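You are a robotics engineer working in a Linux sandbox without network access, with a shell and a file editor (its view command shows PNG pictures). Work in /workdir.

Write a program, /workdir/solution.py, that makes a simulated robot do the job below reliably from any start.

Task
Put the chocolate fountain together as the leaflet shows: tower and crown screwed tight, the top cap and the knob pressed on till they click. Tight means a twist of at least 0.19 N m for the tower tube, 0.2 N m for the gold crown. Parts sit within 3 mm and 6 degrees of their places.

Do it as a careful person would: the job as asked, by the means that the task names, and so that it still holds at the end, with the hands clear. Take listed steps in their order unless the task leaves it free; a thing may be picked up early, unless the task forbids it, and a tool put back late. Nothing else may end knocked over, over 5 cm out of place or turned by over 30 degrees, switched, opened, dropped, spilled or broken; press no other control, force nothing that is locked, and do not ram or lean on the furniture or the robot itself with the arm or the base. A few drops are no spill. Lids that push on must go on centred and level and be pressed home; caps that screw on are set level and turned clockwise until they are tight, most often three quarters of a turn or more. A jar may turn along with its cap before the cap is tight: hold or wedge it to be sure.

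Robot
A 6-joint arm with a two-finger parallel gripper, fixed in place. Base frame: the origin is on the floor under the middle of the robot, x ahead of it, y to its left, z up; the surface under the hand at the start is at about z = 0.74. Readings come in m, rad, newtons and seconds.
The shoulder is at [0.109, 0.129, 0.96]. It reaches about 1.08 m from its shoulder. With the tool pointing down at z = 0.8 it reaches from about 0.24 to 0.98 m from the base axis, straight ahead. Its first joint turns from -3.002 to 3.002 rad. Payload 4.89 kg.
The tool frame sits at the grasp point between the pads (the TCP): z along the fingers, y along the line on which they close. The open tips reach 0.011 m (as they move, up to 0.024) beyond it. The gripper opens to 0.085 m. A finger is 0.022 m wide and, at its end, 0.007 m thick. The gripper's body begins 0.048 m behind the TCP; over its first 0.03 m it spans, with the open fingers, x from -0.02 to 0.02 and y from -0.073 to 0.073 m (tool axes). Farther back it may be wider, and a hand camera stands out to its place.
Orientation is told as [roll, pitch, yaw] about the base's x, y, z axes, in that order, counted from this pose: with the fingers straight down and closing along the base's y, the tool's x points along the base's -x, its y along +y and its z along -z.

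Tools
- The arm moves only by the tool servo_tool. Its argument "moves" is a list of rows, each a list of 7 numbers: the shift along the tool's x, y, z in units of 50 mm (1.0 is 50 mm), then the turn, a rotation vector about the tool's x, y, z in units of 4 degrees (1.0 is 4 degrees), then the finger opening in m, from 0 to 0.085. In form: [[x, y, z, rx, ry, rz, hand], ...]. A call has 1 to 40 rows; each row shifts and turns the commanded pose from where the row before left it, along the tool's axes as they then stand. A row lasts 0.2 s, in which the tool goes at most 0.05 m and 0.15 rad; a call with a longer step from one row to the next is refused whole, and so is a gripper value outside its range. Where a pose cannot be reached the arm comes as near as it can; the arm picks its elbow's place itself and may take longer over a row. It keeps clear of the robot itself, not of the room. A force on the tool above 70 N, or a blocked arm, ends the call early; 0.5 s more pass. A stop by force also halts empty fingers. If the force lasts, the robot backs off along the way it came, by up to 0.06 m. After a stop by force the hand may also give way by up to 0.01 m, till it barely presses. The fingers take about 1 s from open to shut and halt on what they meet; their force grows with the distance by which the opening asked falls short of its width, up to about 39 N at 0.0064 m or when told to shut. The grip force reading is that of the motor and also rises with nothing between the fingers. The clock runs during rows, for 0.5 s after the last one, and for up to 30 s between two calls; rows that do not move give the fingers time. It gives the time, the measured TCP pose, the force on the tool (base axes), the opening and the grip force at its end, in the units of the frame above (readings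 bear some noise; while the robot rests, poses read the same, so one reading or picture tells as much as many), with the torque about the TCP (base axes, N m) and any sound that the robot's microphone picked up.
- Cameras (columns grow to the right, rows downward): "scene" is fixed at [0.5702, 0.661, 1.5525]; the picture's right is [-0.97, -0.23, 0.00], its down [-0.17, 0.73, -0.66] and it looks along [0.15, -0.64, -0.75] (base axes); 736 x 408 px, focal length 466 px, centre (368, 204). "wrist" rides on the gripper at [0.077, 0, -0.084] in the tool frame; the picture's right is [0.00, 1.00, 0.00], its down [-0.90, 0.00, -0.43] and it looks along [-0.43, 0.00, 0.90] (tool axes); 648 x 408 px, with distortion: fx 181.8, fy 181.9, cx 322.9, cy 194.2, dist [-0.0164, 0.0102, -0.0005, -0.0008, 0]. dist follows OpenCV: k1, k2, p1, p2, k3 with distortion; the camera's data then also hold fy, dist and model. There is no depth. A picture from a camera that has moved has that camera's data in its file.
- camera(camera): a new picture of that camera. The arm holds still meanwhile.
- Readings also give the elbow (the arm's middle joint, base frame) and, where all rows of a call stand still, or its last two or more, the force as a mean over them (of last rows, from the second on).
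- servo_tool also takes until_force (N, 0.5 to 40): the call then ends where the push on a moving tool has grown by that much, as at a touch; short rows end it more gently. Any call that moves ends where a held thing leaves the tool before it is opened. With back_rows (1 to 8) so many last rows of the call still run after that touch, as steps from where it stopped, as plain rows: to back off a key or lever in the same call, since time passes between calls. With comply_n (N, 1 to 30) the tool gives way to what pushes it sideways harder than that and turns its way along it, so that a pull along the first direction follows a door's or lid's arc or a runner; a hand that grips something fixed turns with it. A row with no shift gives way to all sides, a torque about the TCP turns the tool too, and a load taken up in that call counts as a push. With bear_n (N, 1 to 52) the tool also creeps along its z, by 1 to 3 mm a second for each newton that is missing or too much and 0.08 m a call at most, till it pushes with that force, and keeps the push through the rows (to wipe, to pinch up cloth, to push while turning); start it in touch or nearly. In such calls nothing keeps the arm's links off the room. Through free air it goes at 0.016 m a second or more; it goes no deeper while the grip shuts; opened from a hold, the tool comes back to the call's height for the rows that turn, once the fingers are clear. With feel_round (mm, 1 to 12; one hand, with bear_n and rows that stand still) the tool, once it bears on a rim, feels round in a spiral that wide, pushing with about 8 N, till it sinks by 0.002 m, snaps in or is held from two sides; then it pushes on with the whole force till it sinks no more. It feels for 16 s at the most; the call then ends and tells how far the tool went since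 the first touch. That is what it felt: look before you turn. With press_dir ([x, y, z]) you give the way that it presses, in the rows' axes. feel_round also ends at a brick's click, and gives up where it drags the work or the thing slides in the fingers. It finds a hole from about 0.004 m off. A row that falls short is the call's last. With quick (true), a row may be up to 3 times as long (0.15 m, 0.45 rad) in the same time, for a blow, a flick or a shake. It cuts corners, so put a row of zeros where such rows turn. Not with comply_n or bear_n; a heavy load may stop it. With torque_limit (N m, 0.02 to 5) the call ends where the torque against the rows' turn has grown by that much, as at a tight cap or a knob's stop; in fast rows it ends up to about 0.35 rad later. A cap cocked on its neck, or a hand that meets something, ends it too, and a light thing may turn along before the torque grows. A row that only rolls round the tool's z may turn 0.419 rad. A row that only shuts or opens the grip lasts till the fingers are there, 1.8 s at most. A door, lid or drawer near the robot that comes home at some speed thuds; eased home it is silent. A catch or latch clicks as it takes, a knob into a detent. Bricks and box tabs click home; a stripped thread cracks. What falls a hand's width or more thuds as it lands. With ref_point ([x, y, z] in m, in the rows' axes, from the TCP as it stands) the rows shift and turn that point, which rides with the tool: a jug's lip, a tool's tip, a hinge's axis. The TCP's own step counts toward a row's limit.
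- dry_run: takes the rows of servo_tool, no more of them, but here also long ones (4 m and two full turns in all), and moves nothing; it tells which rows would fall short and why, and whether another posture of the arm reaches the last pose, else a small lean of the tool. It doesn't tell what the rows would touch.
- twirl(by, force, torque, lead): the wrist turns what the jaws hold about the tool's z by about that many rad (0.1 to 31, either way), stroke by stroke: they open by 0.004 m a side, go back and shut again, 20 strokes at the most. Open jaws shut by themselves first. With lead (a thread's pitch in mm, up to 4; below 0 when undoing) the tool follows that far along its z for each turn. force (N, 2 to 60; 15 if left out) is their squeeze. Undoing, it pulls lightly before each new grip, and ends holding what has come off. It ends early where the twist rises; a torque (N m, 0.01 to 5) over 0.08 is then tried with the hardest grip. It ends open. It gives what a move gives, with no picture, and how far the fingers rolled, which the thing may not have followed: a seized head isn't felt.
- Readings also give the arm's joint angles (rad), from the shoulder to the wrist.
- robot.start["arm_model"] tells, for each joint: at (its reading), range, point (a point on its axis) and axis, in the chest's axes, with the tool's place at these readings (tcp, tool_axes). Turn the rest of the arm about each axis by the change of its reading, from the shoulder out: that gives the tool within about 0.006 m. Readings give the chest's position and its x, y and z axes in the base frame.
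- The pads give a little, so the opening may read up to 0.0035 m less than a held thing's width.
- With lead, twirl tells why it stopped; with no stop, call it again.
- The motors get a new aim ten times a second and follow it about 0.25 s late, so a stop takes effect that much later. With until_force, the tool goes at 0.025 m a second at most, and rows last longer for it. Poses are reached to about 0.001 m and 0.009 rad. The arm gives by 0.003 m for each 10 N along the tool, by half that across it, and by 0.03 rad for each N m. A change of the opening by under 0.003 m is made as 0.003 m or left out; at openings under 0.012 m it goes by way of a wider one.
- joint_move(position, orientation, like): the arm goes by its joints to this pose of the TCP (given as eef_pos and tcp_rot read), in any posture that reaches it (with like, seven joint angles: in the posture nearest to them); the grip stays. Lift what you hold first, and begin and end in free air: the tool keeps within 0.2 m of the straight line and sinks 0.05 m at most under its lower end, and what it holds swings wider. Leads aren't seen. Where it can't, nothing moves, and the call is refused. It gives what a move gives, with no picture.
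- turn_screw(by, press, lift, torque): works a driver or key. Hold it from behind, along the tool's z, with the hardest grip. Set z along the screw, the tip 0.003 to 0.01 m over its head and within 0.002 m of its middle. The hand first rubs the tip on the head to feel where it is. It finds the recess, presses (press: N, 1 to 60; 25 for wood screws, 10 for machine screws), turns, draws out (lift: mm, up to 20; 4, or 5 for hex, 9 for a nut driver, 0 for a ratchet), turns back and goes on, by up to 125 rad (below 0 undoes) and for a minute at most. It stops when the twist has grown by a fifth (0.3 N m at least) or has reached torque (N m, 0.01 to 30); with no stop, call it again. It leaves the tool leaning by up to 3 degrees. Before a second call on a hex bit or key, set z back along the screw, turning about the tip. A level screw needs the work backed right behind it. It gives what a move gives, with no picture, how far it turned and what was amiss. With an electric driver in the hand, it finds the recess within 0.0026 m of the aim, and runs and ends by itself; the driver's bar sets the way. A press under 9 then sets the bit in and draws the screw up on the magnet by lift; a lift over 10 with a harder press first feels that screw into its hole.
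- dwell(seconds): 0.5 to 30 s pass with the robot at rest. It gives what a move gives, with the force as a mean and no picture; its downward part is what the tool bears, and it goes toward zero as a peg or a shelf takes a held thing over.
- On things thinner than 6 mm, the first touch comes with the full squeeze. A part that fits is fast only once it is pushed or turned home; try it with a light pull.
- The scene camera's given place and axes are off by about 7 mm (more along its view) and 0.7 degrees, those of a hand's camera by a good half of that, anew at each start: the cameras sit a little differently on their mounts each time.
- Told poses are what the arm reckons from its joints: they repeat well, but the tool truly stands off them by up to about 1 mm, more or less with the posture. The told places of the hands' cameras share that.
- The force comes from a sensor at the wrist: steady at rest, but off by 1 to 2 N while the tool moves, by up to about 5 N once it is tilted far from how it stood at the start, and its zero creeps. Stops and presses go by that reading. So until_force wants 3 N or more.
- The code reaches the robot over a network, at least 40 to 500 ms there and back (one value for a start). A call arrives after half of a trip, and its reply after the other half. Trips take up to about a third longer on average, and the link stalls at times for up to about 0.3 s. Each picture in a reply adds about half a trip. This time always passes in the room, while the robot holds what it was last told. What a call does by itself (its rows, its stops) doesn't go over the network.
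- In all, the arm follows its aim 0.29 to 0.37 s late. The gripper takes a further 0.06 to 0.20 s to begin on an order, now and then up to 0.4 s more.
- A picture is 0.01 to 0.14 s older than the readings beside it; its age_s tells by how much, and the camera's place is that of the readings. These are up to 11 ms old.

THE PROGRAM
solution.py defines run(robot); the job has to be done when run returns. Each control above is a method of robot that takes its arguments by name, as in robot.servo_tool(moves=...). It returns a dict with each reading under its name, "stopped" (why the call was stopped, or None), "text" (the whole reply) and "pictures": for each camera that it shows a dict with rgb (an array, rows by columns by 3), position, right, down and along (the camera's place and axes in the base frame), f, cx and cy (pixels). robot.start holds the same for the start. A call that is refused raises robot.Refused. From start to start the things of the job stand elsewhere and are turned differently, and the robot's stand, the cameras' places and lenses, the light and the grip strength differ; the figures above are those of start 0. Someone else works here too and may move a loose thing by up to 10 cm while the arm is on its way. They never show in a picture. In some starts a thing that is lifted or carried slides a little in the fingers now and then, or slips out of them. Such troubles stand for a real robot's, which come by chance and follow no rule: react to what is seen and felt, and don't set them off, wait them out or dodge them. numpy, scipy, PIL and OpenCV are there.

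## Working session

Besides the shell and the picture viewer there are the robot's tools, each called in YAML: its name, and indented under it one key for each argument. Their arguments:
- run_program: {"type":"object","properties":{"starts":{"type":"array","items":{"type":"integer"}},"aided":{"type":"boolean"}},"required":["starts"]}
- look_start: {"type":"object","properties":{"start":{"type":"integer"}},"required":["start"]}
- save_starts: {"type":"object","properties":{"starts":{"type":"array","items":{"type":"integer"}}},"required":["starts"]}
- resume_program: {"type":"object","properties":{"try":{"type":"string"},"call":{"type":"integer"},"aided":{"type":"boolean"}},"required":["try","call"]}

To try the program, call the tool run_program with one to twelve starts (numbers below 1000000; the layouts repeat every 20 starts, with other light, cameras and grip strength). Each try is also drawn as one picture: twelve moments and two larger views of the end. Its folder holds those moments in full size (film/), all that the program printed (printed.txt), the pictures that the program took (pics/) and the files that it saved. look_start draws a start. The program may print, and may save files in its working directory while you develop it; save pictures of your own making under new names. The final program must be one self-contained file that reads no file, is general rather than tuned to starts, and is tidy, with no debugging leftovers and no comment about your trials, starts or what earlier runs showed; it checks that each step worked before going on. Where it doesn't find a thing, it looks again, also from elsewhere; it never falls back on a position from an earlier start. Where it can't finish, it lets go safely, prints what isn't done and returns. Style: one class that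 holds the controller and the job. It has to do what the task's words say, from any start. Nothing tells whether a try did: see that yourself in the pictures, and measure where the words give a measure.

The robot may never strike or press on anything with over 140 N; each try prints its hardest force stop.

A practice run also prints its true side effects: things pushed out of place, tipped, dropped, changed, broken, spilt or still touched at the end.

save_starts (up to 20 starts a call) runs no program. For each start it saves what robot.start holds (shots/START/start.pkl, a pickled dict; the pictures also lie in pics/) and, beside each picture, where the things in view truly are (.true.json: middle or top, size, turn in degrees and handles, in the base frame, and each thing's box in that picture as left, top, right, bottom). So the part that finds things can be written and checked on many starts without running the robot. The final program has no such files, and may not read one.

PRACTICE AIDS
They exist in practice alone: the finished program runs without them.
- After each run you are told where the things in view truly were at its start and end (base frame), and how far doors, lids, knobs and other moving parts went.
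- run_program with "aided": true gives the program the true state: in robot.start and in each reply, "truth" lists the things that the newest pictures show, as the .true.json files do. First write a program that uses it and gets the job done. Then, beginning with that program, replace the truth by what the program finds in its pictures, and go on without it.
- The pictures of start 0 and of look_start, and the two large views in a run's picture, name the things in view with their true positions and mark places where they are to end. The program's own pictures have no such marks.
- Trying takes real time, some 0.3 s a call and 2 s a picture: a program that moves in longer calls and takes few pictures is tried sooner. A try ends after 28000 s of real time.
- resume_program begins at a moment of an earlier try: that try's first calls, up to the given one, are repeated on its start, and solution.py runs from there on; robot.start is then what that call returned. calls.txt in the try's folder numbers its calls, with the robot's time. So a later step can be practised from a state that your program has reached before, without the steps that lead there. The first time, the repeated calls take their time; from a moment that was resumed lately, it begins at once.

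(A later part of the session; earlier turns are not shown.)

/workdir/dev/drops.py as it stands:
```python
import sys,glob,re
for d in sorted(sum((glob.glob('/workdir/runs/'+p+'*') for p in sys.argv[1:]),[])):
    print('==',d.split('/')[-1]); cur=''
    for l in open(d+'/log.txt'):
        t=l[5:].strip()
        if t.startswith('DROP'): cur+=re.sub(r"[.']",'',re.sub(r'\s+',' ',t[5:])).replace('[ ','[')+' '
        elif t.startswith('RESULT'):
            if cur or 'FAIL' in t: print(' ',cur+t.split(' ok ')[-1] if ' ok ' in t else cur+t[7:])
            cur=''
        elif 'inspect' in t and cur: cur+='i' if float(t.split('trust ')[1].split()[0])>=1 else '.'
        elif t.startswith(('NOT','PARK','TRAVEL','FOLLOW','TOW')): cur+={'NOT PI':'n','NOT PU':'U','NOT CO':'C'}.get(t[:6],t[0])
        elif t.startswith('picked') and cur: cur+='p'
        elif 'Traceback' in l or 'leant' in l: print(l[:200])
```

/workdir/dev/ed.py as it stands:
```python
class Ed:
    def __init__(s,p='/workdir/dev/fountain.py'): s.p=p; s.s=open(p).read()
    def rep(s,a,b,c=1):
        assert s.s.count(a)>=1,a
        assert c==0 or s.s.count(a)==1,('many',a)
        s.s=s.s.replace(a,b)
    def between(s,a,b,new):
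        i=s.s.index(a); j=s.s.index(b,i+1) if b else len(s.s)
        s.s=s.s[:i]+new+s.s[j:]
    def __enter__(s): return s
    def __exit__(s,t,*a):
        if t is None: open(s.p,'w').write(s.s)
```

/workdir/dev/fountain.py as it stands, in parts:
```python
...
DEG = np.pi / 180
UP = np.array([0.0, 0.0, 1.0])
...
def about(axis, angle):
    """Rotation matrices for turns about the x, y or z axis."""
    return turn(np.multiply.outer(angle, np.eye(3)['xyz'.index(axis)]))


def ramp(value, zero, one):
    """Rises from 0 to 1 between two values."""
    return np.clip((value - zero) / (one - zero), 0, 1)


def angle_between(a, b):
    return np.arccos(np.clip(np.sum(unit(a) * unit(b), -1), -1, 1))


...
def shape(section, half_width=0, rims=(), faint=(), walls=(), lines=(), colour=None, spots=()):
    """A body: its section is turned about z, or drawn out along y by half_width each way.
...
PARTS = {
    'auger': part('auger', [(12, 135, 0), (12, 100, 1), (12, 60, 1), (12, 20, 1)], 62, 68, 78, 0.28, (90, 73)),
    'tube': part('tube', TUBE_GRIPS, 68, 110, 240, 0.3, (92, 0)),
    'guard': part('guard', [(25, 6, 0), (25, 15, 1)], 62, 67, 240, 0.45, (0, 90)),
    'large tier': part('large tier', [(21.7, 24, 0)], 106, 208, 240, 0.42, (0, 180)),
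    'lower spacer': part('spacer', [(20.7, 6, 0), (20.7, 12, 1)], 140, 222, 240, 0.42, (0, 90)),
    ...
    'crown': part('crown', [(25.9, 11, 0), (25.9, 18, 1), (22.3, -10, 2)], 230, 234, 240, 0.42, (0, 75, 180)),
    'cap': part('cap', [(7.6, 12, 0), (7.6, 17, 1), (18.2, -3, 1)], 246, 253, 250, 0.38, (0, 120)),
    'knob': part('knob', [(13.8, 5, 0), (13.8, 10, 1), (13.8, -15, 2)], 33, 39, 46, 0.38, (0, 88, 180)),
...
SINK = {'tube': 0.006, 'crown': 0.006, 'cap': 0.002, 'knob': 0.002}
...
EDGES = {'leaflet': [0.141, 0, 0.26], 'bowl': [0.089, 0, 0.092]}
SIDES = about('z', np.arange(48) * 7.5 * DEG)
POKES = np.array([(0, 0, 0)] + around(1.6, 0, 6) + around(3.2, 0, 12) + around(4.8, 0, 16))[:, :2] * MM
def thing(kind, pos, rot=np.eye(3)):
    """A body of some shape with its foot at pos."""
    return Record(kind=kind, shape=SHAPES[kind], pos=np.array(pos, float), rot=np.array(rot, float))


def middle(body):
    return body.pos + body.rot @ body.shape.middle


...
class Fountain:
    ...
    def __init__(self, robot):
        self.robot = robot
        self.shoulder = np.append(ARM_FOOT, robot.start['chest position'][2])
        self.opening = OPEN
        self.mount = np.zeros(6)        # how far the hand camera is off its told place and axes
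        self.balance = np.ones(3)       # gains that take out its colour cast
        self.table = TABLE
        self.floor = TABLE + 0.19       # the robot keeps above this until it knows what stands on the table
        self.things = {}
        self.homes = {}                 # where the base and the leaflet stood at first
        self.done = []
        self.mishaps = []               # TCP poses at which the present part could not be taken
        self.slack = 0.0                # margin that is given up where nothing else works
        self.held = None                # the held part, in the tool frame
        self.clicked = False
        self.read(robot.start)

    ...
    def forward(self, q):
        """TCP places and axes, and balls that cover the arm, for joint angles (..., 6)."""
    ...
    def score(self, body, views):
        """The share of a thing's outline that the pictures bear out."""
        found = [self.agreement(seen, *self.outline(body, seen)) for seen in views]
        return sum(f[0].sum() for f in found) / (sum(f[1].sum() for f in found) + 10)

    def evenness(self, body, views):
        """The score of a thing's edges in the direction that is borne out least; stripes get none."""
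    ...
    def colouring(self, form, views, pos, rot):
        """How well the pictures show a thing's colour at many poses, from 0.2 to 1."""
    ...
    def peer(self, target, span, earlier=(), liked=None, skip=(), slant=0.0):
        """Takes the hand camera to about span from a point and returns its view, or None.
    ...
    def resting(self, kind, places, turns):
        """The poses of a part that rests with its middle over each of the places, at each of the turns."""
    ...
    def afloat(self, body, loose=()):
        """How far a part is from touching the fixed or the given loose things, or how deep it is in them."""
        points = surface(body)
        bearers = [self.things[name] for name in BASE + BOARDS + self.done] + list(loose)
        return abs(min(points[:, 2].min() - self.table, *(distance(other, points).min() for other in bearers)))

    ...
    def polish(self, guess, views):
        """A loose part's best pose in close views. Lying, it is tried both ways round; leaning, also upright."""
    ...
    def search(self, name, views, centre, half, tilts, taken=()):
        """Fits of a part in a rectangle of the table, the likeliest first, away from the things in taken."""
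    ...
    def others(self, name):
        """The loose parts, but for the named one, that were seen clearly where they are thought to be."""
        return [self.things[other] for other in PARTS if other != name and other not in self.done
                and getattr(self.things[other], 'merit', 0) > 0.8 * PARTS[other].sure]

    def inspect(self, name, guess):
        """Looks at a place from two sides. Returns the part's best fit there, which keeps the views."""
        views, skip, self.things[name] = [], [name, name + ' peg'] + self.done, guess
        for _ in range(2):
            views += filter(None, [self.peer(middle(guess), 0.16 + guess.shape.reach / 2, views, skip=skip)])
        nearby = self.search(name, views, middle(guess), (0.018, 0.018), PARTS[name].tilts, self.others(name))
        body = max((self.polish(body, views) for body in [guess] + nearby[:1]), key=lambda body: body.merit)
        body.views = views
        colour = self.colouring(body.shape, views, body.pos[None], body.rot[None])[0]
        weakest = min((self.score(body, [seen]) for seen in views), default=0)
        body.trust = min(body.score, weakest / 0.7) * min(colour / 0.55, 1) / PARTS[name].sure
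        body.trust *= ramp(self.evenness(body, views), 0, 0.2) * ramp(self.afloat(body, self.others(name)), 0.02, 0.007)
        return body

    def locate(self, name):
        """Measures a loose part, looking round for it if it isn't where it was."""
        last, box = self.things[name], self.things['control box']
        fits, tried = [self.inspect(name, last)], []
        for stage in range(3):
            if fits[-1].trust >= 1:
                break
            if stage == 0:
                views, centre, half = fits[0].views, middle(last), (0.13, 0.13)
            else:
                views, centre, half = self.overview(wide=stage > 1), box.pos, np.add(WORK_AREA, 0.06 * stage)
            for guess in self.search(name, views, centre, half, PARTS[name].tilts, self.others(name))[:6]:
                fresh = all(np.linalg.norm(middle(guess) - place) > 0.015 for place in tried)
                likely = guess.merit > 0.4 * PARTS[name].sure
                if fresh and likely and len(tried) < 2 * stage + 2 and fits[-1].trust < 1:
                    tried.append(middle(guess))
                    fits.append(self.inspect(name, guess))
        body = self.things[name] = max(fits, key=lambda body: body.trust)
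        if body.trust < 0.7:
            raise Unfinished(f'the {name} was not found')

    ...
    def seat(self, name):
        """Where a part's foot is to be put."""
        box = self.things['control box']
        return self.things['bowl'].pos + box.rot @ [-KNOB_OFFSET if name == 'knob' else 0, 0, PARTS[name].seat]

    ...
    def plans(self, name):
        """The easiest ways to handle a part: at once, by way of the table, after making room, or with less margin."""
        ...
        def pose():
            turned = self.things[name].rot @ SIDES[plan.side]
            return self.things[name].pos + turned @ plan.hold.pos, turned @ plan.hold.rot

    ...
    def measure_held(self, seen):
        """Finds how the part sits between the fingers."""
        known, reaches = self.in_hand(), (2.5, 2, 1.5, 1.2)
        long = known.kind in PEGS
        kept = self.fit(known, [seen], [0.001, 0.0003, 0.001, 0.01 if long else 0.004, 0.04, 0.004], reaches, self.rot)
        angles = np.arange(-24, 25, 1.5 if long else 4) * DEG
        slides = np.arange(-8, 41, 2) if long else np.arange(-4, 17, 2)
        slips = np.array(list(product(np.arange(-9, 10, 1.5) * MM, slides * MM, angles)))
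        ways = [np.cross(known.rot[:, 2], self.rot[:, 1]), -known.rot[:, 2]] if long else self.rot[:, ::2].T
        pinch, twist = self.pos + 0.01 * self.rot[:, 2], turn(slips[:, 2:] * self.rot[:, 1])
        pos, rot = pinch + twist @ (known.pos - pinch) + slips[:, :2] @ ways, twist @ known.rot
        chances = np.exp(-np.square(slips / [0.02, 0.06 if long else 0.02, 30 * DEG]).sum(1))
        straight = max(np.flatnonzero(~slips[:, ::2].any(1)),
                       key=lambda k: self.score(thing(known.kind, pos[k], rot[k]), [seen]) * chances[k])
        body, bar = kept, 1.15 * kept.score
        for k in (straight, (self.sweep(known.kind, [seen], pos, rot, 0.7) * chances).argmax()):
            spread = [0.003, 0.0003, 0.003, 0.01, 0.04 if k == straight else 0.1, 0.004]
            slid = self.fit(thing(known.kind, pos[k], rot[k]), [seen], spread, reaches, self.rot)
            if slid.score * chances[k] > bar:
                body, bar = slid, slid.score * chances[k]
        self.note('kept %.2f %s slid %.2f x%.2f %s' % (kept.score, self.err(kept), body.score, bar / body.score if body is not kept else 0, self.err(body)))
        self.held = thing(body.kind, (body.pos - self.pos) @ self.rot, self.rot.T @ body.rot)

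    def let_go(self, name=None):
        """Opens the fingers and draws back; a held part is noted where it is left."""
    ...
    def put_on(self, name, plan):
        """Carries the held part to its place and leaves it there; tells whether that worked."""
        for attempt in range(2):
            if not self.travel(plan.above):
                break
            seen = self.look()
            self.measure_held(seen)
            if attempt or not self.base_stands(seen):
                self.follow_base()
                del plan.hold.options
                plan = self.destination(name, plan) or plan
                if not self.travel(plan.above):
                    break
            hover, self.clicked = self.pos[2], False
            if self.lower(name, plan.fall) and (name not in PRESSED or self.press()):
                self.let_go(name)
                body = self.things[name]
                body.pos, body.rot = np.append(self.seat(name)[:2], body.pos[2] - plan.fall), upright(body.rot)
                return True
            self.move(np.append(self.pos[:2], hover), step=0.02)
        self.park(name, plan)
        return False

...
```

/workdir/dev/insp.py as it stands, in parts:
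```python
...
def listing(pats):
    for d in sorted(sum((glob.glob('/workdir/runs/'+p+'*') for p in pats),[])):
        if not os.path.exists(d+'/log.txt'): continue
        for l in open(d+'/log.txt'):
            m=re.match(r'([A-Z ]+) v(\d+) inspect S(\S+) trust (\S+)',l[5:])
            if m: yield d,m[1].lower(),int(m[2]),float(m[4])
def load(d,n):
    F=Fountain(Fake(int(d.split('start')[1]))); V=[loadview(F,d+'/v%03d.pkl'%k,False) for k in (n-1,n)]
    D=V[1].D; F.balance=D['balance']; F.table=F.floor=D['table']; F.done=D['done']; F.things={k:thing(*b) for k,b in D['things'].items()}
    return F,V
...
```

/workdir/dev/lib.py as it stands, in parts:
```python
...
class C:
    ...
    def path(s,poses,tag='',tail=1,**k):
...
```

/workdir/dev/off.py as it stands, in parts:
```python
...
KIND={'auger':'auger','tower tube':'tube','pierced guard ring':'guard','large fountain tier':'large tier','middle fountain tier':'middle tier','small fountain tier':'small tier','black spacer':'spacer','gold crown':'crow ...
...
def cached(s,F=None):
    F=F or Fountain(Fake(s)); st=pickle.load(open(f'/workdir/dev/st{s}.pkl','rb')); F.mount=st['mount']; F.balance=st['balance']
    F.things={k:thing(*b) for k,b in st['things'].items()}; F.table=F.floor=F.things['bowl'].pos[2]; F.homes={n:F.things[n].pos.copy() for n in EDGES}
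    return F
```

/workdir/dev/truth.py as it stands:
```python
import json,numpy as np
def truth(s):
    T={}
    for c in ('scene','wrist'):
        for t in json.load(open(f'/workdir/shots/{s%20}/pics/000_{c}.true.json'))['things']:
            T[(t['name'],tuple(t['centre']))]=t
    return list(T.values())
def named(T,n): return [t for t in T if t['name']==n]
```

run_program:
  starts: [128,129,130,132,133,134,135,136,137,138]
  aided: true

```text
start 128: the program ran to its end; ended at 882 s after 510 calls; force stops 0; side effects: none; picture: runs/044_start128/film.png
truly, at the start (base frame, m): fountain base middle [0.489, -0.509, 0.789], turned -135.0 degrees; auger middle [0.691, -0.439, 0.837], turned -140.0 degrees; pierced guard ring middle [0.645, -0.384, 0.761], turned -140.0 degrees; large fountain tier middle [0.797, -0.342, 0.765], turned 43.0 degrees; black spacer middle [0.595, -0.333, 0.759], turned 89.0 degrees; middle fountain tier middle [0.301, -0.803, 0.762], turned -46.0 degrees; black spacer middle [0.353, -0.587, 0.759], turned -135.0 degrees; small fountain tier middle [0.681, -0.217, 0.765], turned -22.0 degrees; tower tube middle [0.528, -0.739, 0.759], turned -53.0 degrees; gold crown middle [0.401, -0.635, 0.761], turned -135.0 degrees; white top cap middle [0.298, -0.652, 0.761], turned 176.0 degrees; red knob middle [0.374, -0.73, 0.757], turned -54.0 degrees
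truly, at the end (base frame, m): fountain base middle [0.489, -0.509, 0.789], turned -135.0 degrees; pierced guard ring middle [0.51, -0.529, 0.815], turned 36.0 degrees; large fountain tier middle [0.51, -0.529, 0.863], turned 5.0 degrees; middle fountain tier middle [0.51, -0.53, 0.905], turned -26.0 degrees; small fountain tier middle [0.51, -0.53, 0.947], turned -56.0 degrees; gold crown middle [0.51, -0.53, 0.977], turned -58.0 degrees; white top cap middle [0.51, -0.53, 0.997], turned -144.0 degrees; red knob middle [0.42, -0.439, 0.78], turned -76.0 degrees; blue peg board middle [0.366, -0.687, 0.752], turned -135.0 degrees
done 11 t 881.4

start 129: the program ran to its end; ended at 947 s after 465 calls; force stops 1, the hardest at 70 N; side effects: none; picture: runs/044_start129/film.png
truly, at the start (base frame, m): fountain base middle [0.448, -0.511, 0.789], turned -134.0 degrees; auger middle [0.609, -0.452, 0.837], turned -135.0 degrees; pierced guard ring middle [0.59, -0.333, 0.761], turned 160.0 degrees; large fountain tier middle [0.76, -0.302, 0.763], turned -53.0 degrees; black spacer middle [0.537, -0.261, 0.758], turned -159.0 degrees; middle fountain tier middle [0.298, -0.745, 0.765], turned -135.0 degrees; black spacer middle [0.146, -0.659, 0.756], turned -147.0 degrees; small fountain tier middle [0.646, -0.205, 0.763], turned -1.0 degrees; tower tube middle [0.407, -0.704, 0.767], turned -123.0 degrees; gold crown middle [0.328, -0.631, 0.761], turned -135.0 degrees; white top cap middle [0.23, -0.663, 0.761], turned 60.0 degrees; red knob middle [0.173, -0.715, 0.755], turned 89.0 degrees
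truly, at the end (base frame, m): fountain base middle [0.449, -0.511, 0.789], turned -134.0 degrees; auger middle [0.47, -0.531, 0.891], turned -134.0 degrees; pierced guard ring middle [0.47, -0.532, 0.815], turned 124.0 degrees; large fountain tier middle [0.47, -0.532, 0.863], turned -82.0 degrees; middle fountain tier middle [0.47, -0.532, 0.905], turned -120.0 degrees; small fountain tier middle [0.471, -0.532, 0.947], turned -37.0 degrees; tower tube middle [0.47, -0.531, 0.888], turned 53.0 degrees; gold crown middle [0.47, -0.531, 0.977], turned 51.0 degrees; white top cap middle [0.392, -0.577, 0.753], turned -10.0 degrees; red knob middle [0.173, -0.715, 0.755], turned 90.0 degrees; blue peg board middle [0.293, -0.683, 0.752], turned -135.0 degrees; fountain leaflet middle [0.61, -0.754, 0.873], turned -143.0 degrees
Stopped: the cap would not go on. Not put on: cap, knob.
done 9 t 946.2

start 130: the program ran to its end; ended at 300 s after 128 calls; force stops 0; side effects: none; picture: runs/044_start130/film.png
truly, at the start (base frame, m): fountain base middle [0.62, 0.343, 0.789], turned -43.0 degrees; auger middle [0.6, 0.544, 0.837], turned -43.0 degrees; pierced guard ring middle [0.551, 0.491, 0.761], turned -43.0 degrees; large fountain tier middle [0.447, 0.692, 0.763], turned -100.0 degrees; black spacer middle [0.497, 0.435, 0.759], turned 146.0 degrees; middle fountain tier middle [0.897, 0.211, 0.765], turned -177.0 degrees; black spacer middle [0.724, 0.209, 0.759], turned -45.0 degrees; small fountain tier middle [0.423, 0.508, 0.765], turned 51.0 degrees; tower tube middle [0.823, 0.308, 0.834], turned -45.0 degrees; gold crown middle [0.772, 0.257, 0.761], turned -45.0 degrees; white top cap middle [0.766, 0.144, 0.761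], turned -19.0 degrees; red knob middle [0.837, 0.074, 0.753], turned -26.0 degrees; blue tier board middle [0.505, 0.552, 0.751], turned -43.0 degrees
truly, at the end (base frame, m): fountain base middle [0.62, 0.343, 0.789], turned -43.0 degrees; auger middle [0.64, 0.364, 0.891], turned -43.0 degrees; pierced guard ring middle [0.551, 0.491, 0.761], turned -43.0 degrees; large fountain tier middle [0.447, 0.692, 0.763], turned -100.0 degrees; black spacer middle [0.497, 0.435, 0.759], turned 146.0 degrees; middle fountain tier middle [0.897, 0.211, 0.765], turned -177.0 degrees; black spacer middle [0.724, 0.209, 0.759], turned -45.0 degrees; small fountain tier middle [0.423, 0.508, 0.765], turned 51.0 degrees; tower tube middle [0.59, 0.327, 0.845], turned -74.0 degrees; gold crown middle [0.772, 0.257, 0.761], turned -45.0 degrees; white top cap middle [0.766, 0.144, 0.761], turned -19.0 degrees; red knob middle [0.837, 0.074, 0.753], turned -26.0 degrees
Stopped: the tube was not found. Not put on: tube, guard, large tier, lower spacer, middle tier, upper spacer, small tier, crown, cap, knob.
done 1 t 298.5

start 132: the program ran to its end; ended at 1122 s after 623 calls; force stops 0; side effects: none; picture: runs/044_start132/film.png
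truly, at the start (base frame, m): fountain base middle [0.743, -0.086, 0.789], turned -92.0 degrees; auger middle [0.849, 0.093, 0.837], turned -85.0 degrees; pierced guard ring middle [0.778, 0.087, 0.761], turned -85.0 degrees; large fountain tier middle [0.854, 0.299, 0.762], turned 107.0 degrees; black spacer middle [0.706, 0.121, 0.759], turned 87.0 degrees; middle fountain tier middle [0.838, -0.365, 0.765], turned -91.0 degrees; black spacer middle [0.669, -0.428, 0.755], turned 43.0 degrees; small fountain tier middle [0.708, 0.221, 0.765], turned -47.0 degrees; tower tube middle [0.852, -0.263, 0.834], turned -91.0 degrees; gold crown middle [0.916, -0.242, 0.758], turned -12.0 degrees; white top cap middle [0.731, -0.327, 0.761], turned -91.0 degrees; red knob middle [0.864, -0.452, 0.749], turned -1.0 degrees
truly, at the end (base frame, m): fountain base middle [0.743, -0.085, 0.789], turned -92.0 degrees; pierced guard ring middle [0.773, -0.087, 0.815], turned -103.0 degrees; large fountain tier middle [0.773, -0.086, 0.863], turned 74.0 degrees; middle fountain tier middle [0.772, -0.086, 0.905], turned -78.0 degrees; small fountain tier middle [0.772, -0.086, 0.947], turned -79.0 degrees; gold crown middle [0.772, -0.086, 0.977], turned 30.0 degrees; white top cap middle [0.772, -0.086, 0.997], turned -61.0 degrees; red knob middle [0.644, -0.083, 0.78], turned -135.0 degrees; blue peg board middle [0.791, -0.323, 0.752], turned -91.0 degrees
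done 11 t 1121.8

start 133: the program ran to its end; ended at 852 s after 453 calls; force stops 0; side effects: fo crown on the floor; picture: runs/044_start133/film.png
truly, at the start (base frame, m): fountain base middle [0.421, -0.693, 0.789], turned -137.0 degrees; auger middle [0.573, -0.629, 0.837], turned -135.0 degrees; pierced guard ring middle [0.539, -0.532, 0.761], turned 107.0 degrees; large fountain tier middle [0.716, -0.496, 0.763], turned -168.0 degrees; black spacer middle [0.45, -0.511, 0.759], turned 152.0 degrees; middle fountain tier middle [0.253, -0.968, 0.764], turned 172.0 degrees; black spacer middle [0.248, -0.722, 0.757], turned -111.0 degrees; small fountain tier middle [0.55, -0.375, 0.762], turned 135.0 degrees; tower tube middle [0.344, -0.858, 0.834], turned -135.0 degrees; gold crown middle [0.293, -0.808, 0.761], turned -135.0 degrees; white top cap middle [0.197, -0.826, 0.761], turned 48.0 degrees; red knob middle [0.125, -0.846, 0.757], turned 53.0 degrees
truly, at the end (base frame, m): fountain base middle [0.421, -0.693, 0.789], turned -137.0 degrees; auger middle [0.441, -0.715, 0.891], turned -138.0 degrees; large fountain tier middle [0.441, -0.715, 0.863], turned 168.0 degrees; middle fountain tier middle [0.441, -0.715, 0.905], turned 171.0 degrees; small fountain tier middle [0.441, -0.715, 0.947], turned 109.0 degrees; tower tube middle [0.442, -0.715, 0.888], turned -112.0 degrees; gold crown middle [-0.222, -1.001, 0.013], turned -40.0 degrees; white top cap middle [0.197, -0.826, 0.761], turned 48.0 degrees; red knob middle [0.125, -0.846, 0.757], turned 53.0 degrees; blue tier board middle [0.584, -0.533, 0.751], turned -135.0 degrees
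Stopped: the crown was not found. Not put on: crown, cap, knob.
done 8 t 851.4

start 134: the program ran to its end; ended at 909 s after 492 calls; force stops 0; side effects: none; picture: runs/044_start134/film.png
truly, at the start (base frame, m): fountain base middle [0.491, -0.639, 0.789], turned -132.0 degrees; auger middle [0.676, -0.541, 0.837], turned -134.0 degrees; pierced guard ring middle [0.612, -0.505, 0.761], turned 35.0 degrees; large fountain tier middle [0.76, -0.454, 0.765], turned -56.0 degrees; black spacer middle [0.549, -0.393, 0.756], turned -115.0 degrees; middle fountain tier middle [0.288, -0.924, 0.763], turned -8.0 degrees; black spacer middle [0.291, -0.663, 0.756], turned -117.0 degrees; small fountain tier middle [0.679, -0.321, 0.765], turned 172.0 degrees; tower tube middle [0.24, -0.712, 0.765], turned 152.0 degrees; gold crown middle [0.37, -0.74, 0.761], turned -137.0 degrees; white top cap middle [0.331, -0.797, 0.761], turned -172.0 degrees; red knob middle [0.257, -0.806, 0.757], turned -50.0 degrees
truly, at the end (base frame, m): fountain base middle [0.491, -0.639, 0.789], turned -132.0 degrees; pierced guard ring middle [0.513, -0.658, 0.815], turned 38.0 degrees; large fountain tier middle [0.514, -0.659, 0.863], turned -85.0 degrees; middle fountain tier middle [0.514, -0.659, 0.905], turned 8.0 degrees; small fountain tier middle [0.513, -0.659, 0.947], turned 139.0 degrees; gold crown middle [0.514, -0.658, 0.977], turned 64.0 degrees; white top cap middle [0.514, -0.658, 0.997], turned -101.0 degrees; red knob middle [0.418, -0.573, 0.78], turned -5.0 degrees; blue peg board middle [0.333, -0.791, 0.752], turned -137.0 degrees
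done 11 t 908.4

start 135: the program ran to its end; ended at 534 s after 288 calls; force stops 0; side effects: none; picture: runs/044_start135/film.png
truly, at the start (base frame, m): fountain base middle [0.46, -0.656, 0.789], turned -134.0 degrees; auger middle [0.631, -0.592, 0.837], turned -130.0 degrees; pierced guard ring middle [0.576, -0.545, 0.761], turned -130.0 degrees; large fountain tier middle [0.696, -0.496, 0.765], turned -130.0 degrees; black spacer middle [0.51, -0.447, 0.758], turned 58.0 degrees; middle fountain tier middle [0.256, -0.955, 0.763], turned 118.0 degrees; black spacer middle [0.302, -0.702, 0.759], turned 7.0 degrees; small fountain tier middle [0.579, -0.359, 0.764], turned 100.0 degrees; tower tube middle [0.421, -0.857, 0.765], turned -116.0 degrees; gold crown middle [0.328, -0.772, 0.761], turned -135.0 degrees; white top cap middle [0.144, -0.837, 0.754], turned -123.0 degrees; red knob middle [0.342, -0.872, 0.757], turned -81.0 degrees
truly, at the end (base frame, m): fountain base middle [0.46, -0.656, 0.789], turned -134.0 degrees; auger middle [0.481, -0.677, 0.891], turned -134.0 degrees; pierced guard ring middle [0.482, -0.678, 0.815], turned -137.0 degrees; large fountain tier middle [0.481, -0.678, 0.863], turned -120.0 degrees; black spacer middle [0.51, -0.447, 0.758], turned 58.0 degrees; middle fountain tier middle [0.325, -0.887, 0.765], turned 157.0 degrees; black spacer middle [0.481, -0.677, 0.891], turned -136.0 degrees; small fountain tier middle [0.579, -0.359, 0.764], turned 100.0 degrees; tower tube middle [0.481, -0.677, 0.888], turned 145.0 degrees; gold crown middle [0.328, -0.772, 0.761], turned -135.0 degrees; white top cap middle [0.144, -0.837, 0.754], turned -123.0 degrees; red knob middle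 [0.302, -0.95, 0.757], turned -135.0 degrees; fountain leaflet middle [0.565, -0.942, 0.873], turned -132.0 degrees; blue tier board middle [0.634, -0.496, 0.751], turned -130.0 degrees; blue peg board middle [0.293, -0.824, 0.752], turned -135.0 degrees
Stopped: the middle tier is out of reach. Not put on: middle tier, upper spacer, small tier, crown, cap, knob.
done 5 t 533.9

start 136: the program ran to its end; ended at 1006 s after 523 calls; force stops 0; side effects: none; picture: runs/044_start136/film.png
truly, at the start (base frame, m): fountain base middle [0.742, -0.24, 0.789], turned -90.0 degrees; auger middle [0.85, -0.089, 0.837], turned -90.0 degrees; pierced guard ring middle [0.715, -0.07, 0.761], turned 20.0 degrees; large fountain tier middle [0.838, 0.026, 0.765], turned -90.0 degrees; black spacer middle [0.921, -0.105, 0.756], turned 150.0 degrees; middle fountain tier middle [0.845, -0.579, 0.765], turned 108.0 degrees; black spacer middle [0.667, -0.446, 0.756], turned 59.0 degrees; small fountain tier middle [0.665, 0.029, 0.764], turned 66.0 degrees; tower tube middle [0.699, -0.386, 0.764], turned 109.0 degrees; gold crown middle [0.778, -0.414, 0.761], turned -90.0 degrees; white top cap middle [0.726, -0.502, 0.761], turned -82.0 degrees; red knob middle [0.749, -0.53, 0.757], turned 158.0 degrees
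truly, at the end (base frame, m): fountain base middle [0.742, -0.24, 0.789], turned -90.0 degrees; pierced guard ring middle [0.772, -0.239, 0.815], turned 7.0 degrees; large fountain tier middle [0.772, -0.24, 0.863], turned -117.0 degrees; middle fountain tier middle [0.773, -0.239, 0.905], turned 126.0 degrees; small fountain tier middle [0.772, -0.24, 0.947], turned 59.0 degrees; gold crown middle [0.772, -0.24, 0.977], turned 85.0 degrees; white top cap middle [0.772, -0.24, 0.997], turned 8.0 degrees; red knob middle [0.644, -0.239, 0.78], turned -46.0 degrees; blue peg board middle [0.79, -0.476, 0.752], turned -90.0 degrees
done 11 t 1005.0

start 137: the program ran to its end; ended at 267 s after 134 calls; force stops 0; side effects: none; picture: runs/044_start137/film.png
truly, at the start (base frame, m): fountain base middle [0.433, -0.57, 0.789], turned -136.0 degrees; auger middle [0.6, -0.512, 0.837], turned -140.0 degrees; pierced guard ring middle [0.554, -0.457, 0.761], turned -140.0 degrees; large fountain tier middle [0.681, -0.429, 0.765], turned -140.0 degrees; black spacer middle [0.522, -0.395, 0.759], turned -140.0 degrees; middle fountain tier middle [0.208, -0.823, 0.764], turned 134.0 degrees; black spacer middle [0.206, -0.694, 0.759], turned 19.0 degrees; small fountain tier middle [0.614, -0.248, 0.762], turned 50.0 degrees; tower tube middle [0.422, -0.758, 0.764], turned -82.0 degrees; gold crown middle [0.328, -0.701, 0.761], turned -135.0 degrees; white top cap middle [0.354, -0.8, 0.761], turned -47.0 degrees; red knob middle [0.26, -0.894, 0.749], turned 129.0 degrees; blue tier board middle [0.619, -0.418, 0.751], turned -140.0 degrees
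truly, at the end (base frame, m): fountain base middle [0.433, -0.57, 0.789], turned -136.0 degrees; auger middle [0.454, -0.591, 0.891], turned -134.0 degrees; pierced guard ring middle [0.554, -0.457, 0.761], turned -140.0 degrees; large fountain tier middle [0.681, -0.429, 0.765], turned -140.0 degrees; black spacer middle [0.522, -0.395, 0.759], turned -140.0 degrees; middle fountain tier middle [0.208, -0.823, 0.764], turned 134.0 degrees; black spacer middle [0.206, -0.694, 0.759], turned 19.0 degrees; small fountain tier middle [0.614, -0.248, 0.762], turned 50.0 degrees; tower tube middle [0.573, -0.61, 0.823], turned -78.0 degrees; gold crown middle [0.328, -0.701, 0.761], turned -135.0 degrees; white top cap middle [0.354, -0.8, 0.761], turned -47.0 degrees; red knob middle [0.26, -0.894, 0.749], turned 129.0 degrees; blue tier board middle [0.619, -0.418, 0.751], turned -140.0 degrees
Stopped: the tube was not found. Not put on: tube, guard, large tier, lower spacer, middle tier, upper spacer, small tier, crown, cap, knob.
done 1 t 266.7

start 138: the program ran to its end; ended at 832 s after 432 calls; force stops 0; side effects: none; picture: runs/044_start138/film.png
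truly, at the start (base frame, m): fountain base middle [0.401, -0.535, 0.789], turned -134.0 degrees; auger middle [0.595, -0.476, 0.837], turned -137.0 degrees; pierced guard ring middle [0.546, -0.423, 0.761], turned -137.0 degrees; large fountain tier middle [0.671, -0.388, 0.765], turned -137.0 degrees; black spacer middle [0.511, -0.323, 0.759], turned -121.0 degrees; middle fountain tier middle [0.247, -0.831, 0.764], turned 46.0 degrees; black spacer middle [0.245, -0.618, 0.759], turned -135.0 degrees; small fountain tier middle [0.6, -0.282, 0.765], turned 137.0 degrees; tower tube middle [0.426, -0.749, 0.76], turned -15.0 degrees; gold crown middle [0.293, -0.666, 0.761], turned -135.0 degrees; white top cap middle [0.166, -0.755, 0.761], turned 136.0 degrees; red knob middle [0.127, -0.703, 0.757], turned 154.0 degrees
truly, at the end (base frame, m): fountain base middle [0.401, -0.535, 0.789], turned -134.0 degrees; auger middle [0.422, -0.556, 0.891], turned -134.0 degrees; large fountain tier middle [0.422, -0.556, 0.863], turned -169.0 degrees; middle fountain tier middle [0.422, -0.556, 0.905], turned 59.0 degrees; small fountain tier middle [0.422, -0.556, 0.947], turned 113.0 degrees; gold crown middle [0.422, -0.556, 0.977], turned 46.0 degrees; white top cap middle [0.422, -0.556, 0.997], turned 153.0 degrees; red knob middle [0.33, -0.466, 0.78], turned -174.0 degrees; blue peg board middle [0.258, -0.718, 0.752], turned -135.0 degrees
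done 11 t 831.7
```

```bash
cd /workdir && python3 dev/drops.py 044; grep -h "force\b.*70\|above" runs/044_start129/log.txt | cut -c1-250; sed -n '/DROP cap/,$p' runs/044_start129/log.txt | cut -c1-190 | head -60
```

```text
== 044_start128
  guard at [0 170 218] -> [[51 109 13] t180] ..ip85
  lower spacer at [-12 41 273] -> [[-67 -153 19] t0, [-81 220 19] t0] .ip102
  crown at [9 -147 207] -> [[-18 -236 31] t81] .inip153
  cap at [-8 -186 81] -> [[-45 -225 21] t0] .ip57
  knob at [-39 -143 159] -> [[7 -222 17] t180] .ipPip125
== 044_start129
  n.iptube at [-2 -0 340] -> [[182 166 20] t92] ...ip256
  crown at [-27 -140 98] -> [[-32 -166 21] t0] ip141
  cap at [-93 -95 280] -> [[-33 -92 13] t180] .ininininininincap FAIL the cap would not go on
== 044_start130
  tube at [-7 -40 356] -> [[-61 11 105] t71] .......tube FAIL the tube was not found
== 044_start132
  auger at [0 -0 181] -> [[-34 -47 103] t76] .....inip249
  upper spacer at [-42 128 105] -> [[-53 155 20] t0] ip63
  crown at [1 0 267] -> [[-49 -435 25] t81] .ipcrown at [-16 -314 79] -> [[-27 -426 14] t0] .ip222
  cap at [50 -128 279] -> [[132 -53 15] t120] .ipPip104
  knob at [38 -218 156] -> [[-30 -289 18] t180] .ipPip141
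== 044_start133
  guard at [-30 99 284] -> [[-86 230 21] t180] ....ip125
  lower spacer at [-36 129 116] -> [[-124 -148 17] t20, [-95 196 19] t180] .ip72
  middle tier at [32 -154 295] -> [[27 -173 39] t15] ip78
  crown at [-17 -144 156] -> [[-28 -94 27] t135] ....p.crown FAIL the crown was not found
== 044_start134
  tube at [-169 -222 74] -> [[-167 -216 25] t96] ip142
  guard at [-20 165 224] -> [[-9 150 17] t13] ip77
  lower spacer at [-124 188 72] -> [[-163 -151 15] t15, [-187 288 10] t180] .ip68
  crown at [-47 -168 224] -> [[-43 -171 20] t0] ip135
  cap at [-10 -72 291] -> [[-169 -177 13] t120] ..ipPip134
  knob at [-97 -245 90] -> [[-95 -281 16] t0] inip93
== 044_start135
  niptube at [128 -173 132] -> [[97 -188 20] t92] ip163
  n.ip55
  lower spacer at [-81 -110 109] -> [[-104 -66 11] t180, [-138 186 18] t20] .ip76
  middle tier at [2 -15 274] -> [[33 -259 25] t180] iC...imiddle tier FAIL the middle tier is out of reach
== 044_start136
  auger at [74 132 186] -> [[78 151 97] t0] ip94
  tube at [-73 -146 174] -> [[-97 -163 24] t85] ip143
  guard at [-53 160 280] -> [[-46 156 21] t0] ip81
  small tier at [-53 144 267] -> [[-50 143 25] t0] ip67
  crown at [10 -101 286] -> [[6 -130 20] t19] ip146
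  cap at [-14 -97 296] -> [[-39 -102 14] t120] .ipPip118
  knob at [-64 -242 213] -> [[-53 -256 17] t0] ipknob at [-92 -200 203] -> [[-102 -52 9] t0] .ip145
== 044_start137
  tube at [5 -9 354] -> [[98 70 83] t152] .....TTT..tube FAIL the tube was not found
== 044_start138
  guard at [-60 120 130] -> [[-68 75 12] t0] .ip90
  small tier at [-33 191 88] -> [[-39 225 24] t0] ip64
  crown at [-5 -147 217] -> [[-5 -146 20] t0] ip134
  cap at [-11 -139 226] -> [[-10 -138 20] t0] ip66
  knob at [-112 -215 106] -> [[-109 -250 16] t0] inip88
 880 > pick cap p[0.3758, -0.5757, 0.792] F[-3.4, -0.2, 0.8] w0.0 ['mean force: [-4.09, -0.96, -2.21]', 'stopped in row 1: the force on the tool passed its limit at 70 N (the readings are from after the stop); the c']
 799 DROP cap at [-93. -95. 280.] -> ['[-33. -92.  13.] t180']
 808 CAP v88 inspect S0.13 trust 0.00 err [-43.3  11.7  -9.2] tilt 29.0/180
 815 CAP v90 inspect S0.50 trust 1.31 err [-1.1 -1.2  5.8] tilt 27.6/180
 818 standoff 0.23 of 0.50
 828 NOT PICKED lean 0 w 0.0415 fall 0 c0.3 slack 0
 832 CAP v93 inspect S0.45 trust 1.13 err [-1.3  3.4  1.1] tilt 17.9/180
 835 standoff 0.22 of 0.45
 846 NOT PICKED lean 15 w 0.0408 fall 0 c1.7 slack 0
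 850 CAP v96 inspect S0.60 trust 1.58 err [-0.  -0.9 11.4] tilt 5.3/180
 855 standoff 0.59 of 0.60
 860 > pick cap p[0.3755, -0.581, 0.7914] F[-2.9, -1.9, -1.8] w0.0 ['mean force: [-3.41, -1.54, -0.69]', 'stopped in row 1: the held thing left the tool; the commanded pose is now the measur
 864 NOT PICKED lean 38 w 0.0413 fall 0 c3.1 slack 0
 869 CAP v99 inspect S0.51 trust 1.33 err [-0.8 -0.7 10.1] tilt 10.6/180
 874 standoff 0.51 of 0.51
 880 > pick cap p[0.3758, -0.5757, 0.792] F[-3.4, -0.2, 0.8] w0.0 ['mean force: [-4.09, -0.96, -2.21]', 'stopped in row 1: the force on the tool passed its limit at 70 N (the readings are fr
 884 NOT PICKED lean 52 w 0.0413 fall 0 c4.0 slack 0
 888 CAP v102 inspect S0.58 trust 1.53 err [-0.6 -0.8  8.7] tilt 14.0/180
 892 standoff 0.41 of 0.58
 904 NOT PICKED lean 52 w 0.0415 fall 0 c3.7 slack 0
 909 CAP v105 inspect S0.58 trust 1.53 err [-1.4 -1.  10.2] tilt 15.9/180
 915 standoff 0.47 of 0.58
 930 NOT PICKED lean 52 w 0.0240 fall 0 c5.9 slack 0
 938 CAP v108 inspect S0.57 trust 1.49 err [-0.9 -0.9 10.5] tilt 6.2/180
 942 standoff 0.17 of 0.57
 942 NOT PICKED lean 22 w 0.0415 fall 0 c5.9 slack 0
 942 RESULT cap FAIL the cap would not go on
```

```bash
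cd /workdir && sed -n '/DROP crown/,$p' runs/044_start133/log.txt | cut -c1-220 | head -30; sed -n '/DROP tube/,$p' runs/044_start130/log.txt | cut -c1-220 | head -12; grep -B2 -A3 "NOT PICKED" runs/044_start13[458]/log.txt | cut -c14-200 | head -50
```

```text
 642 DROP crown at [ -17. -144.  156.] -> ['[-28. -94.  27.] t135']
 649 CROWN v85 inspect S0.36 trust 0.00 err [  7.7 -32.9  -5.8] tilt 82.4/135
 655 CROWN v87 inspect S0.36 trust 0.86 err [  0.7  -1.  -13.9] tilt 2.8/135
 660 CROWN v89 inspect S0.32 trust 0.77 err [ 1.5  2.3 -7.2] tilt 34.0/135
 729 CROWN v108 inspect S0.35 trust 0.71 err [  3.2   2.1 -13.1] tilt 30.3/135
 733 standoff 0.28 of 0.36
 742 picked lean 38 w 0.0532 fall 0 c0.9 slack 0
 750 kept 0.28 err [  1.4   1.8 -13.2] tilt 0.9/136 slid 0.28 x0.00 err [  1.4   1.8 -13.2] tilt 0.9/136
 750 bowl 0.81 n 127 moved [ 0.1 -0.   0.4]
 759 > carry crown p[0.4033, -0.7181, 1.0458] F[-1.2, 0.0, 1.8] w0.0612 ['heard: thud, thud, thud']
 767 > carry crown p[0.4413, -0.7147, 1.0538] F[-0.6, 0.1, 0.4] w0.0684 ['heard: thud']
 776 screwed False by 0.0
 782 CROWN v112 inspect S0.54 trust 0.46 ?
 843 RESULT crown FAIL the crown was not found
 149 DROP tube at [ -7. -40. 356.] -> ['[-61.  11. 105.] t71']
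 159 TUBE v23 inspect S0.15 trust 0.16 err [57.7 -2.5  6.2] tilt 92.0/71
 170 TUBE v25 inspect S0.27 trust 0.39 err [ 11.  -33.   -2.7] tilt 104.2/71
 179 TUBE v27 inspect S0.17 trust 0.07 err [-58.1  -0.1 -57.5] tilt 101.7/71
 223 TUBE v37 inspect S0.21 trust 0.19 err [101.6 -15.9  52.3] tilt 4.9/71
 230 TUBE v39 inspect S0.31 trust 0.01 err [58.9 27.1 24. ] tilt 7.8/71
 285 TUBE v50 inspect S0.20 trust 0.10 err [  2.4 -12.8 -10.5] tilt 93.0/71
 293 TUBE v52 inspect S0.17 trust 0.33 err [ 17.7 -42.7   1.7] tilt 88.7/71
 293 RESULT tube FAIL the tube was not found
t134/log.txt- 858 KNOB v105 inspect S0.53 trust 1.40 err [-0.   0.4  0.7] tilt 114.3/0
t134/log.txt- 864 standoff 0.02 of 0.53
t134/log.txt: 864 NOT PICKED lean -60 w 0.0541 fall 0 c9.8 PARKS slack 0
t134/log.txt- 869 pin 0.57 [ 0.2  0.1 -1.8]
t134/log.txt- 874 KNOB v110 inspect S0.83 trust 2.20 err [-0.5 -0.2  0.8] tilt 0.4/0
t134/log.txt- 877 standoff 0.80 of 0.83

t135/log.txt- 109 TUBE v20 inspect S0.58 trust 1.93 err [-0.1  0.  -0.4] tilt 95.9/96
t135/log.txt- 119 standoff 0.55 of 0.58
t135/log.txt: 124 NOT PICKED lean -82 w 0.0601 fall 0 c3.9 slack 0
t135/log.txt- 129 TUBE v23 inspect S0.57 trust 1.88 err [-0.2 -0.2 -0.5] tilt 95.5/96
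t135/log.txt- 135 standoff 0.54 of 0.57
t135/log.txt- 144 picked lean -82 w 0.0341 fall 0 c7.2 slack 0

t135/log.txt- 319 LARGE TIER v36 inspect S0.73 trust 1.74 err [-0.7 -0.9  0.5] tilt 0.6/0
t135/log.txt- 323 standoff -0.06 of 0.73
t135/log.txt: 323 NOT PICKED lean -30 w 0.0691 fall 0 c0.7 slack 0
t135/log.txt- 328 LARGE TIER v39 inspect S0.31 trust 0.00 err [ 21.3 -16.5   5.3] tilt 34.1/0
t135/log.txt- 335 LARGE TIER v41 inspect S0.72 trust 1.72 err [-0.8 -0.3  0.4] tilt 0.3/0
t135/log.txt- 339 standoff 0.76 of 0.72

t138/log.txt- 783 KNOB v86 inspect S0.43 trust 1.14 err [-0.1  0.6 -0.7] tilt 114.4/0
t138/log.txt- 789 standoff -0.02 of 0.43
t138/log.txt: 789 NOT PICKED lean -60 w 0.0545 fall 0 c10.2 PARKS slack 0
t138/log.txt- 794 pin 0.62 [-0.2 -0.1 -1.5]
t138/log.txt- 798 KNOB v91 inspect S0.83 trust 2.17 err [ 0.1 -0.3  1.3] tilt 0.2/0
t138/log.txt- 802 standoff 0.78 of 0.83
```

```bash
cd /workdir && python3 - <<'E'
import glob,re,collections,numpy as np
R=collections.defaultdict(list)
for f in sorted(glob.glob('/workdir/runs/0[34]*/log.txt')+glob.glob('/workdir/runs/02[56]*/log.txt')):
    for l in open(f):
        t=l[5:]
        m=re.match(r'([A-Z ]+) v\d+ inspect',t)
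        if m: cur=m[1].split()[-1]
        m=re.match(r'kept (\S+) err \[(.*?)\] tilt (\S+)/(\d+) slid (\S+) x(\S+) err \[(.*?)\] tilt (\S+)/',t)
        if m:
            sl=float(m[5])*float(m[6])>1.15*float(m[1]); e=np.linalg.norm([float(x) for x in m[7 if sl else 2].split()])
            R[cur].append((float(m[5] if sl else m[1]),round(e,1)))
for k,v in R.items(): print(k,len(v),'med',np.median([x[0] for x in v]),' '.join('%.2f(%.0f)'%x for x in sorted(v)[:9]))
E
```

```text
AUGER 46 med 0.41 0.27(25) 0.29(1) 0.31(2) 0.31(2) 0.33(3) 0.34(9) 0.36(0) 0.36(1) 0.36(2)
TUBE 44 med 0.595 0.29(5) 0.33(22) 0.33(24) 0.38(6) 0.47(1) 0.48(1) 0.48(2) 0.49(0) 0.49(1)
GUARD 46 med 0.66 0.50(2) 0.52(1) 0.53(2) 0.53(2) 0.53(2) 0.54(1) 0.55(1) 0.57(1) 0.57(1)
TIER 108 med 0.66 0.53(1) 0.54(1) 0.57(0) 0.57(1) 0.58(1) 0.58(1) 0.59(1) 0.59(1) 0.59(1)
SPACER 73 med 0.6 0.46(1) 0.46(2) 0.47(0) 0.48(5) 0.49(1) 0.50(0) 0.50(1) 0.51(0) 0.51(1)
CROWN 31 med 0.56 0.28(13) 0.50(1) 0.51(1) 0.52(1) 0.52(1) 0.52(1) 0.53(0) 0.53(0) 0.53(1)
CAP 32 med 0.52 0.39(2) 0.40(1) 0.41(1) 0.43(1) 0.45(1) 0.47(1) 0.47(1) 0.47(2) 0.48(3)
KNOB 28 med 0.54 0.46(0) 0.48(2) 0.49(1) 0.51(0) 0.51(1) 0.51(1) 0.51(1) 0.52(1) 0.52(1)
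```

```bash
cd /workdir && PYTHONPATH=dev python3 - <<'E'
from ed import Ed
with Ed() as e:
    e.rep("0.3, (92, 0))","0.3, (92, 0, 72))")
    e.rep("0.38, (0, 120))","0.38, (0, 120, 180))")
    e.rep("SIDES = about('z'","ODD_TILTS = np.arange(0, 181, 22.5) * DEG    # for a part that leans on something\nSIDES = about('z'")
    e.between('    def inspect(self, name, guess):','    def locate(','''    def examine(self, name, guess, views, tilts):
        """A part's best fit near a guess, with the views and with how far it can be trusted; 1 is enough."""
        nearby = self.search(name, views, middle(guess), (0.018, 0.018), tilts, self.others(name))
        body = max((self.polish(body, views) for body in [guess] + nearby[:1]), key=lambda body: body.merit)
        body.views = views
        colour = self.colouring(body.shape, views, body.pos[None], body.rot[None])[0]
        weakest = min((self.score(body, [seen]) for seen in views), default=0)
        body.trust = min(body.score, weakest / 0.7) * min(colour / 0.55, 1) / PARTS[name].sure
        body.trust *= ramp(self.evenness(body, views), 0, 0.2) * ramp(self.afloat(body, self.others(name)), 0.02, 0.007)
        return body

    def inspect(self, name, guess):
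        """Looks at a place from two sides and returns the part's best fit there."""
        views, skip, self.things[name] = [], [name, name + ' peg'] + self.done, guess
        for _ in range(2):
            views += filter(None, [self.peer(middle(guess), 0.16 + guess.shape.reach / 2, views, skip=skip)])
        body = self.examine(name, guess, views, PARTS[name].tilts)
        if 0.25 < body.trust < (1.45 if np.linalg.norm(middle(body) - middle(guess)) > 0.01 else 1.2):
            again = self.examine(name, body, views, np.union1d(PARTS[name].tilts, ODD_TILTS))
            body = again if again.trust > 1.1 * body.trust else body
        return body

''')
    e.rep('''        """Finds how the part sits between the fingers."""''','''        """Finds how the part sits between the fingers, and returns the score of that pose."""''')
    e.rep('''        self.held = thing(body.kind, (body.pos - self.pos) @ self.rot, self.rot.T @ body.rot)
''','''        self.held = thing(body.kind, (body.pos - self.pos) @ self.rot, self.rot.T @ body.rot)
        return body.score
''')
    e.rep('''            self.measure_held(seen)
            if attempt or not''','''            if self.measure_held(seen) < 0.8 * PARTS[name].sure and name not in self.regripped:
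                self.regripped.add(name)
                break
            if attempt or not''')
    e.rep('''        self.slack = 0.0                # margin''','''        self.regripped = set()          # parts that were set down again because they sat oddly in the hand
        self.slack = 0.0                # margin''')
E
cat > /tmp/t60.py <<'E'
import sys; sys.path.insert(0,'/workdir/dev')
from insp import *
for d,name,ns in (('044_start133','crown',(85,87,89,108)),('044_start129','cap',(90,93,96)),('044_start130','tube',(23,25,50,52)),('044_start134','knob',(105,)),('044_start138','knob',(86,)),('044_start128','crown',None),('044_start132','auger',None),('044_start137','tube',None)):
    d='/workdir/runs/'+d
    if ns is None: ns=[n for _,k,n,_ in listing([d[14:]]) if k==name][1:7]
    for n in ns:
        F,V=load(d,n); it=iter(V); F.peer=lambda *a,**k:next(it); t0=time.time()
        for k in PARTS:
            if k in F.things: F.things[k].merit=0.5
        b=F.inspect(name,F.things[name]); T=[t for v in V for t in v.truth or [] if KIND.get(t['name'])==b.kind]
        print(d[-3:],name,n,'trust %.2f S %.2f'%(b.trust,b.score),'tilt %.0f'%(angle_between(b.rot[:,2],UP)/DEG),T and (T[0]['tilt'],((middle(b)-T[0]['centre'])*1e3).round()),'%.0fs'%(time.time()-t0),flush=True)
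E
cat > /tmp/t61.py <<'E'
import sys; sys.path.insert(0,'/workdir/dev')
from off import *
for i in (0,3,9,12,16):
    F=cached(i)
    for n in list(PARTS)[:9]: F.things[n]=thing(PARTS[n].kind,F.seat(n)-SINK.get(n,0)*UP); F.done.append(n)
    for n,tilt in (('cap',180),('crown',180),('crown',135)):
        old=F.things[n]; F.done=[k for k in F.done if k!=n]
        pos,rot=F.resting(n,middle(F.things['knob'])[None]+[0.05,0.05,0],about('y',tilt*DEG)[None]); F.things[n]=thing(n,pos[0],rot[0])
        try:
            p=F.plans(n)[0]; pose=F.forward(p.above); held=(SIDES[p.side]@p.hold.rot).T
            print(i,n,tilt,'lean %.0f c%.1f parks %s -> tilt %.0f'%(p.hold.lean/DEG,p.cost,p.parks,angle_between((pose.rot@held)[:,2],UP)/DEG),F.slack)
        except Unfinished: print(i,n,tilt,'NONE')
        F.things[n]=old; F.slack=0
E
(python3 /tmp/t60.py > /tmp/a.txt 2>&1 &  python3 /tmp/t61.py > /tmp/b.txt 2>&1; wait); cat /tmp/a.txt /tmp/b.txt
```

```text
133 crown 85 trust 0.00 S 0.36 tilt 82 (135, array([  8., -33.,  -6.])) 1s
133 crown 87 trust 1.22 S 0.51 tilt 136 (135, array([-0., -0.,  0.])) 5s
133 crown 89 trust 1.18 S 0.50 tilt 136 (135, array([-0., -0.,  1.])) 5s
133 crown 108 trust 1.29 S 0.54 tilt 136 (135, array([-0., -0.,  0.])) 5s
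129 cap 90 trust 1.85 S 0.70 tilt 177 (180, array([-0., -1.,  1.])) 1s
129 cap 93 trust 1.64 S 0.62 tilt 179 (180, array([-0.,  0.,  1.])) 1s
129 cap 96 trust 1.80 S 0.69 tilt 178 (180, array([ 1., -1.,  2.])) 1s
130 tube 23 trust 0.23 S 0.20 tilt 72 (71, array([ 64., -20.,  21.])) 2s
130 tube 25 trust 2.15 S 0.64 tilt 71 (71, array([-1., -0.,  0.])) 2s
130 tube 50 trust 1.89 S 0.57 tilt 70 (71, array([-1., -0., -0.])) 9s
130 tube 52 trust 0.33 S 0.17 tilt 89 (71, array([ 18., -43.,   2.])) 12s
134 knob 105 trust 2.23 S 0.85 tilt 0 (0, array([-0., -0.,  1.])) 2s
138 knob 86 trust 2.08 S 0.79 tilt 0 (0, array([ 0., -0.,  1.])) 2s
128 crown 78 trust 0.00 S 0.32 tilt 64 (81, array([76., 65., -9.])) 1s
128 crown 80 trust 1.52 S 0.72 tilt 82 (81, array([ 0.,  1., -1.])) 1s
128 crown 83 trust 1.78 S 0.75 tilt 82 (81, array([ 0.,  1., -1.])) 1s
132 auger 18 trust 0.07 S 0.27 tilt 13 (76, array([40., 39., 48.])) 3s
132 auger 20 trust 0.43 S 0.19 tilt 69 (76, array([ 75., -12.,   1.])) 11s
132 auger 22 trust 0.28 S 0.24 tilt 94 (76, array([ 23., 105., -15.])) 11s
132 auger 32 trust 0.17 S 0.14 tilt 92 (76, array([-48.,  81., -19.])) 4s
132 auger 34 trust 0.17 S 0.17 tilt 80 (76, array([-17.,  59., -24.])) 3s
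132 auger 45 trust 1.70 S 0.48 tilt 75 (76, array([ 1.,  2., -3.])) 4s
137 tube 23 trust 0.00 S 0.22 tilt 5 (152, array([-130.,   -9.,   40.])) 2s
137 tube 25 trust 0.25 S 0.21 tilt 104 (152, array([-69.,  50.,  38.])) 2s
137 tube 27 trust 0.05 S 0.25 tilt 8 (152, array([-93., -11.,  46.])) 2s
137 tube 37 trust 0.00 S 0.20 tilt 1 (152, array([-132.,  332.,    3.])) 2s
137 tube 39 trust 0.19 S 0.18 tilt 97 (152, array([-102.,  -50.,   14.])) 3s
137 tube 50 trust 0.02 S 0.11 tilt 5 (152, array([-380.,  156.,   10.])) 2s
0 cap 180 lean -105 c11.1 parks False -> tilt 0 0.008
0 crown 180 lean 128 c16.4 parks True -> tilt 90 0
0 crown 135 lean -112 c13.0 parks True -> tilt 90 0
3 cap 180 NONE
3 crown 180 lean -120 c15.9 parks True -> tilt 90 0
3 crown 135 lean -112 c14.5 parks True -> tilt 90 0
9 cap 180 NONE
9 crown 180 lean -112 c14.9 parks True -> tilt 90 0
9 crown 135 lean -90 c6.1 parks False -> tilt 0 0
12 cap 180 NONE
12 crown 180 lean -120 c16.0 parks True -> tilt 90 0
12 crown 135 lean -135 c17.4 parks True -> tilt 90 0
16 cap 180 NONE
16 crown 180 lean -120 c16.3 parks True -> tilt 90 0
16 crown 135 lean -135 c14.9 parks True -> tilt 90 0
```

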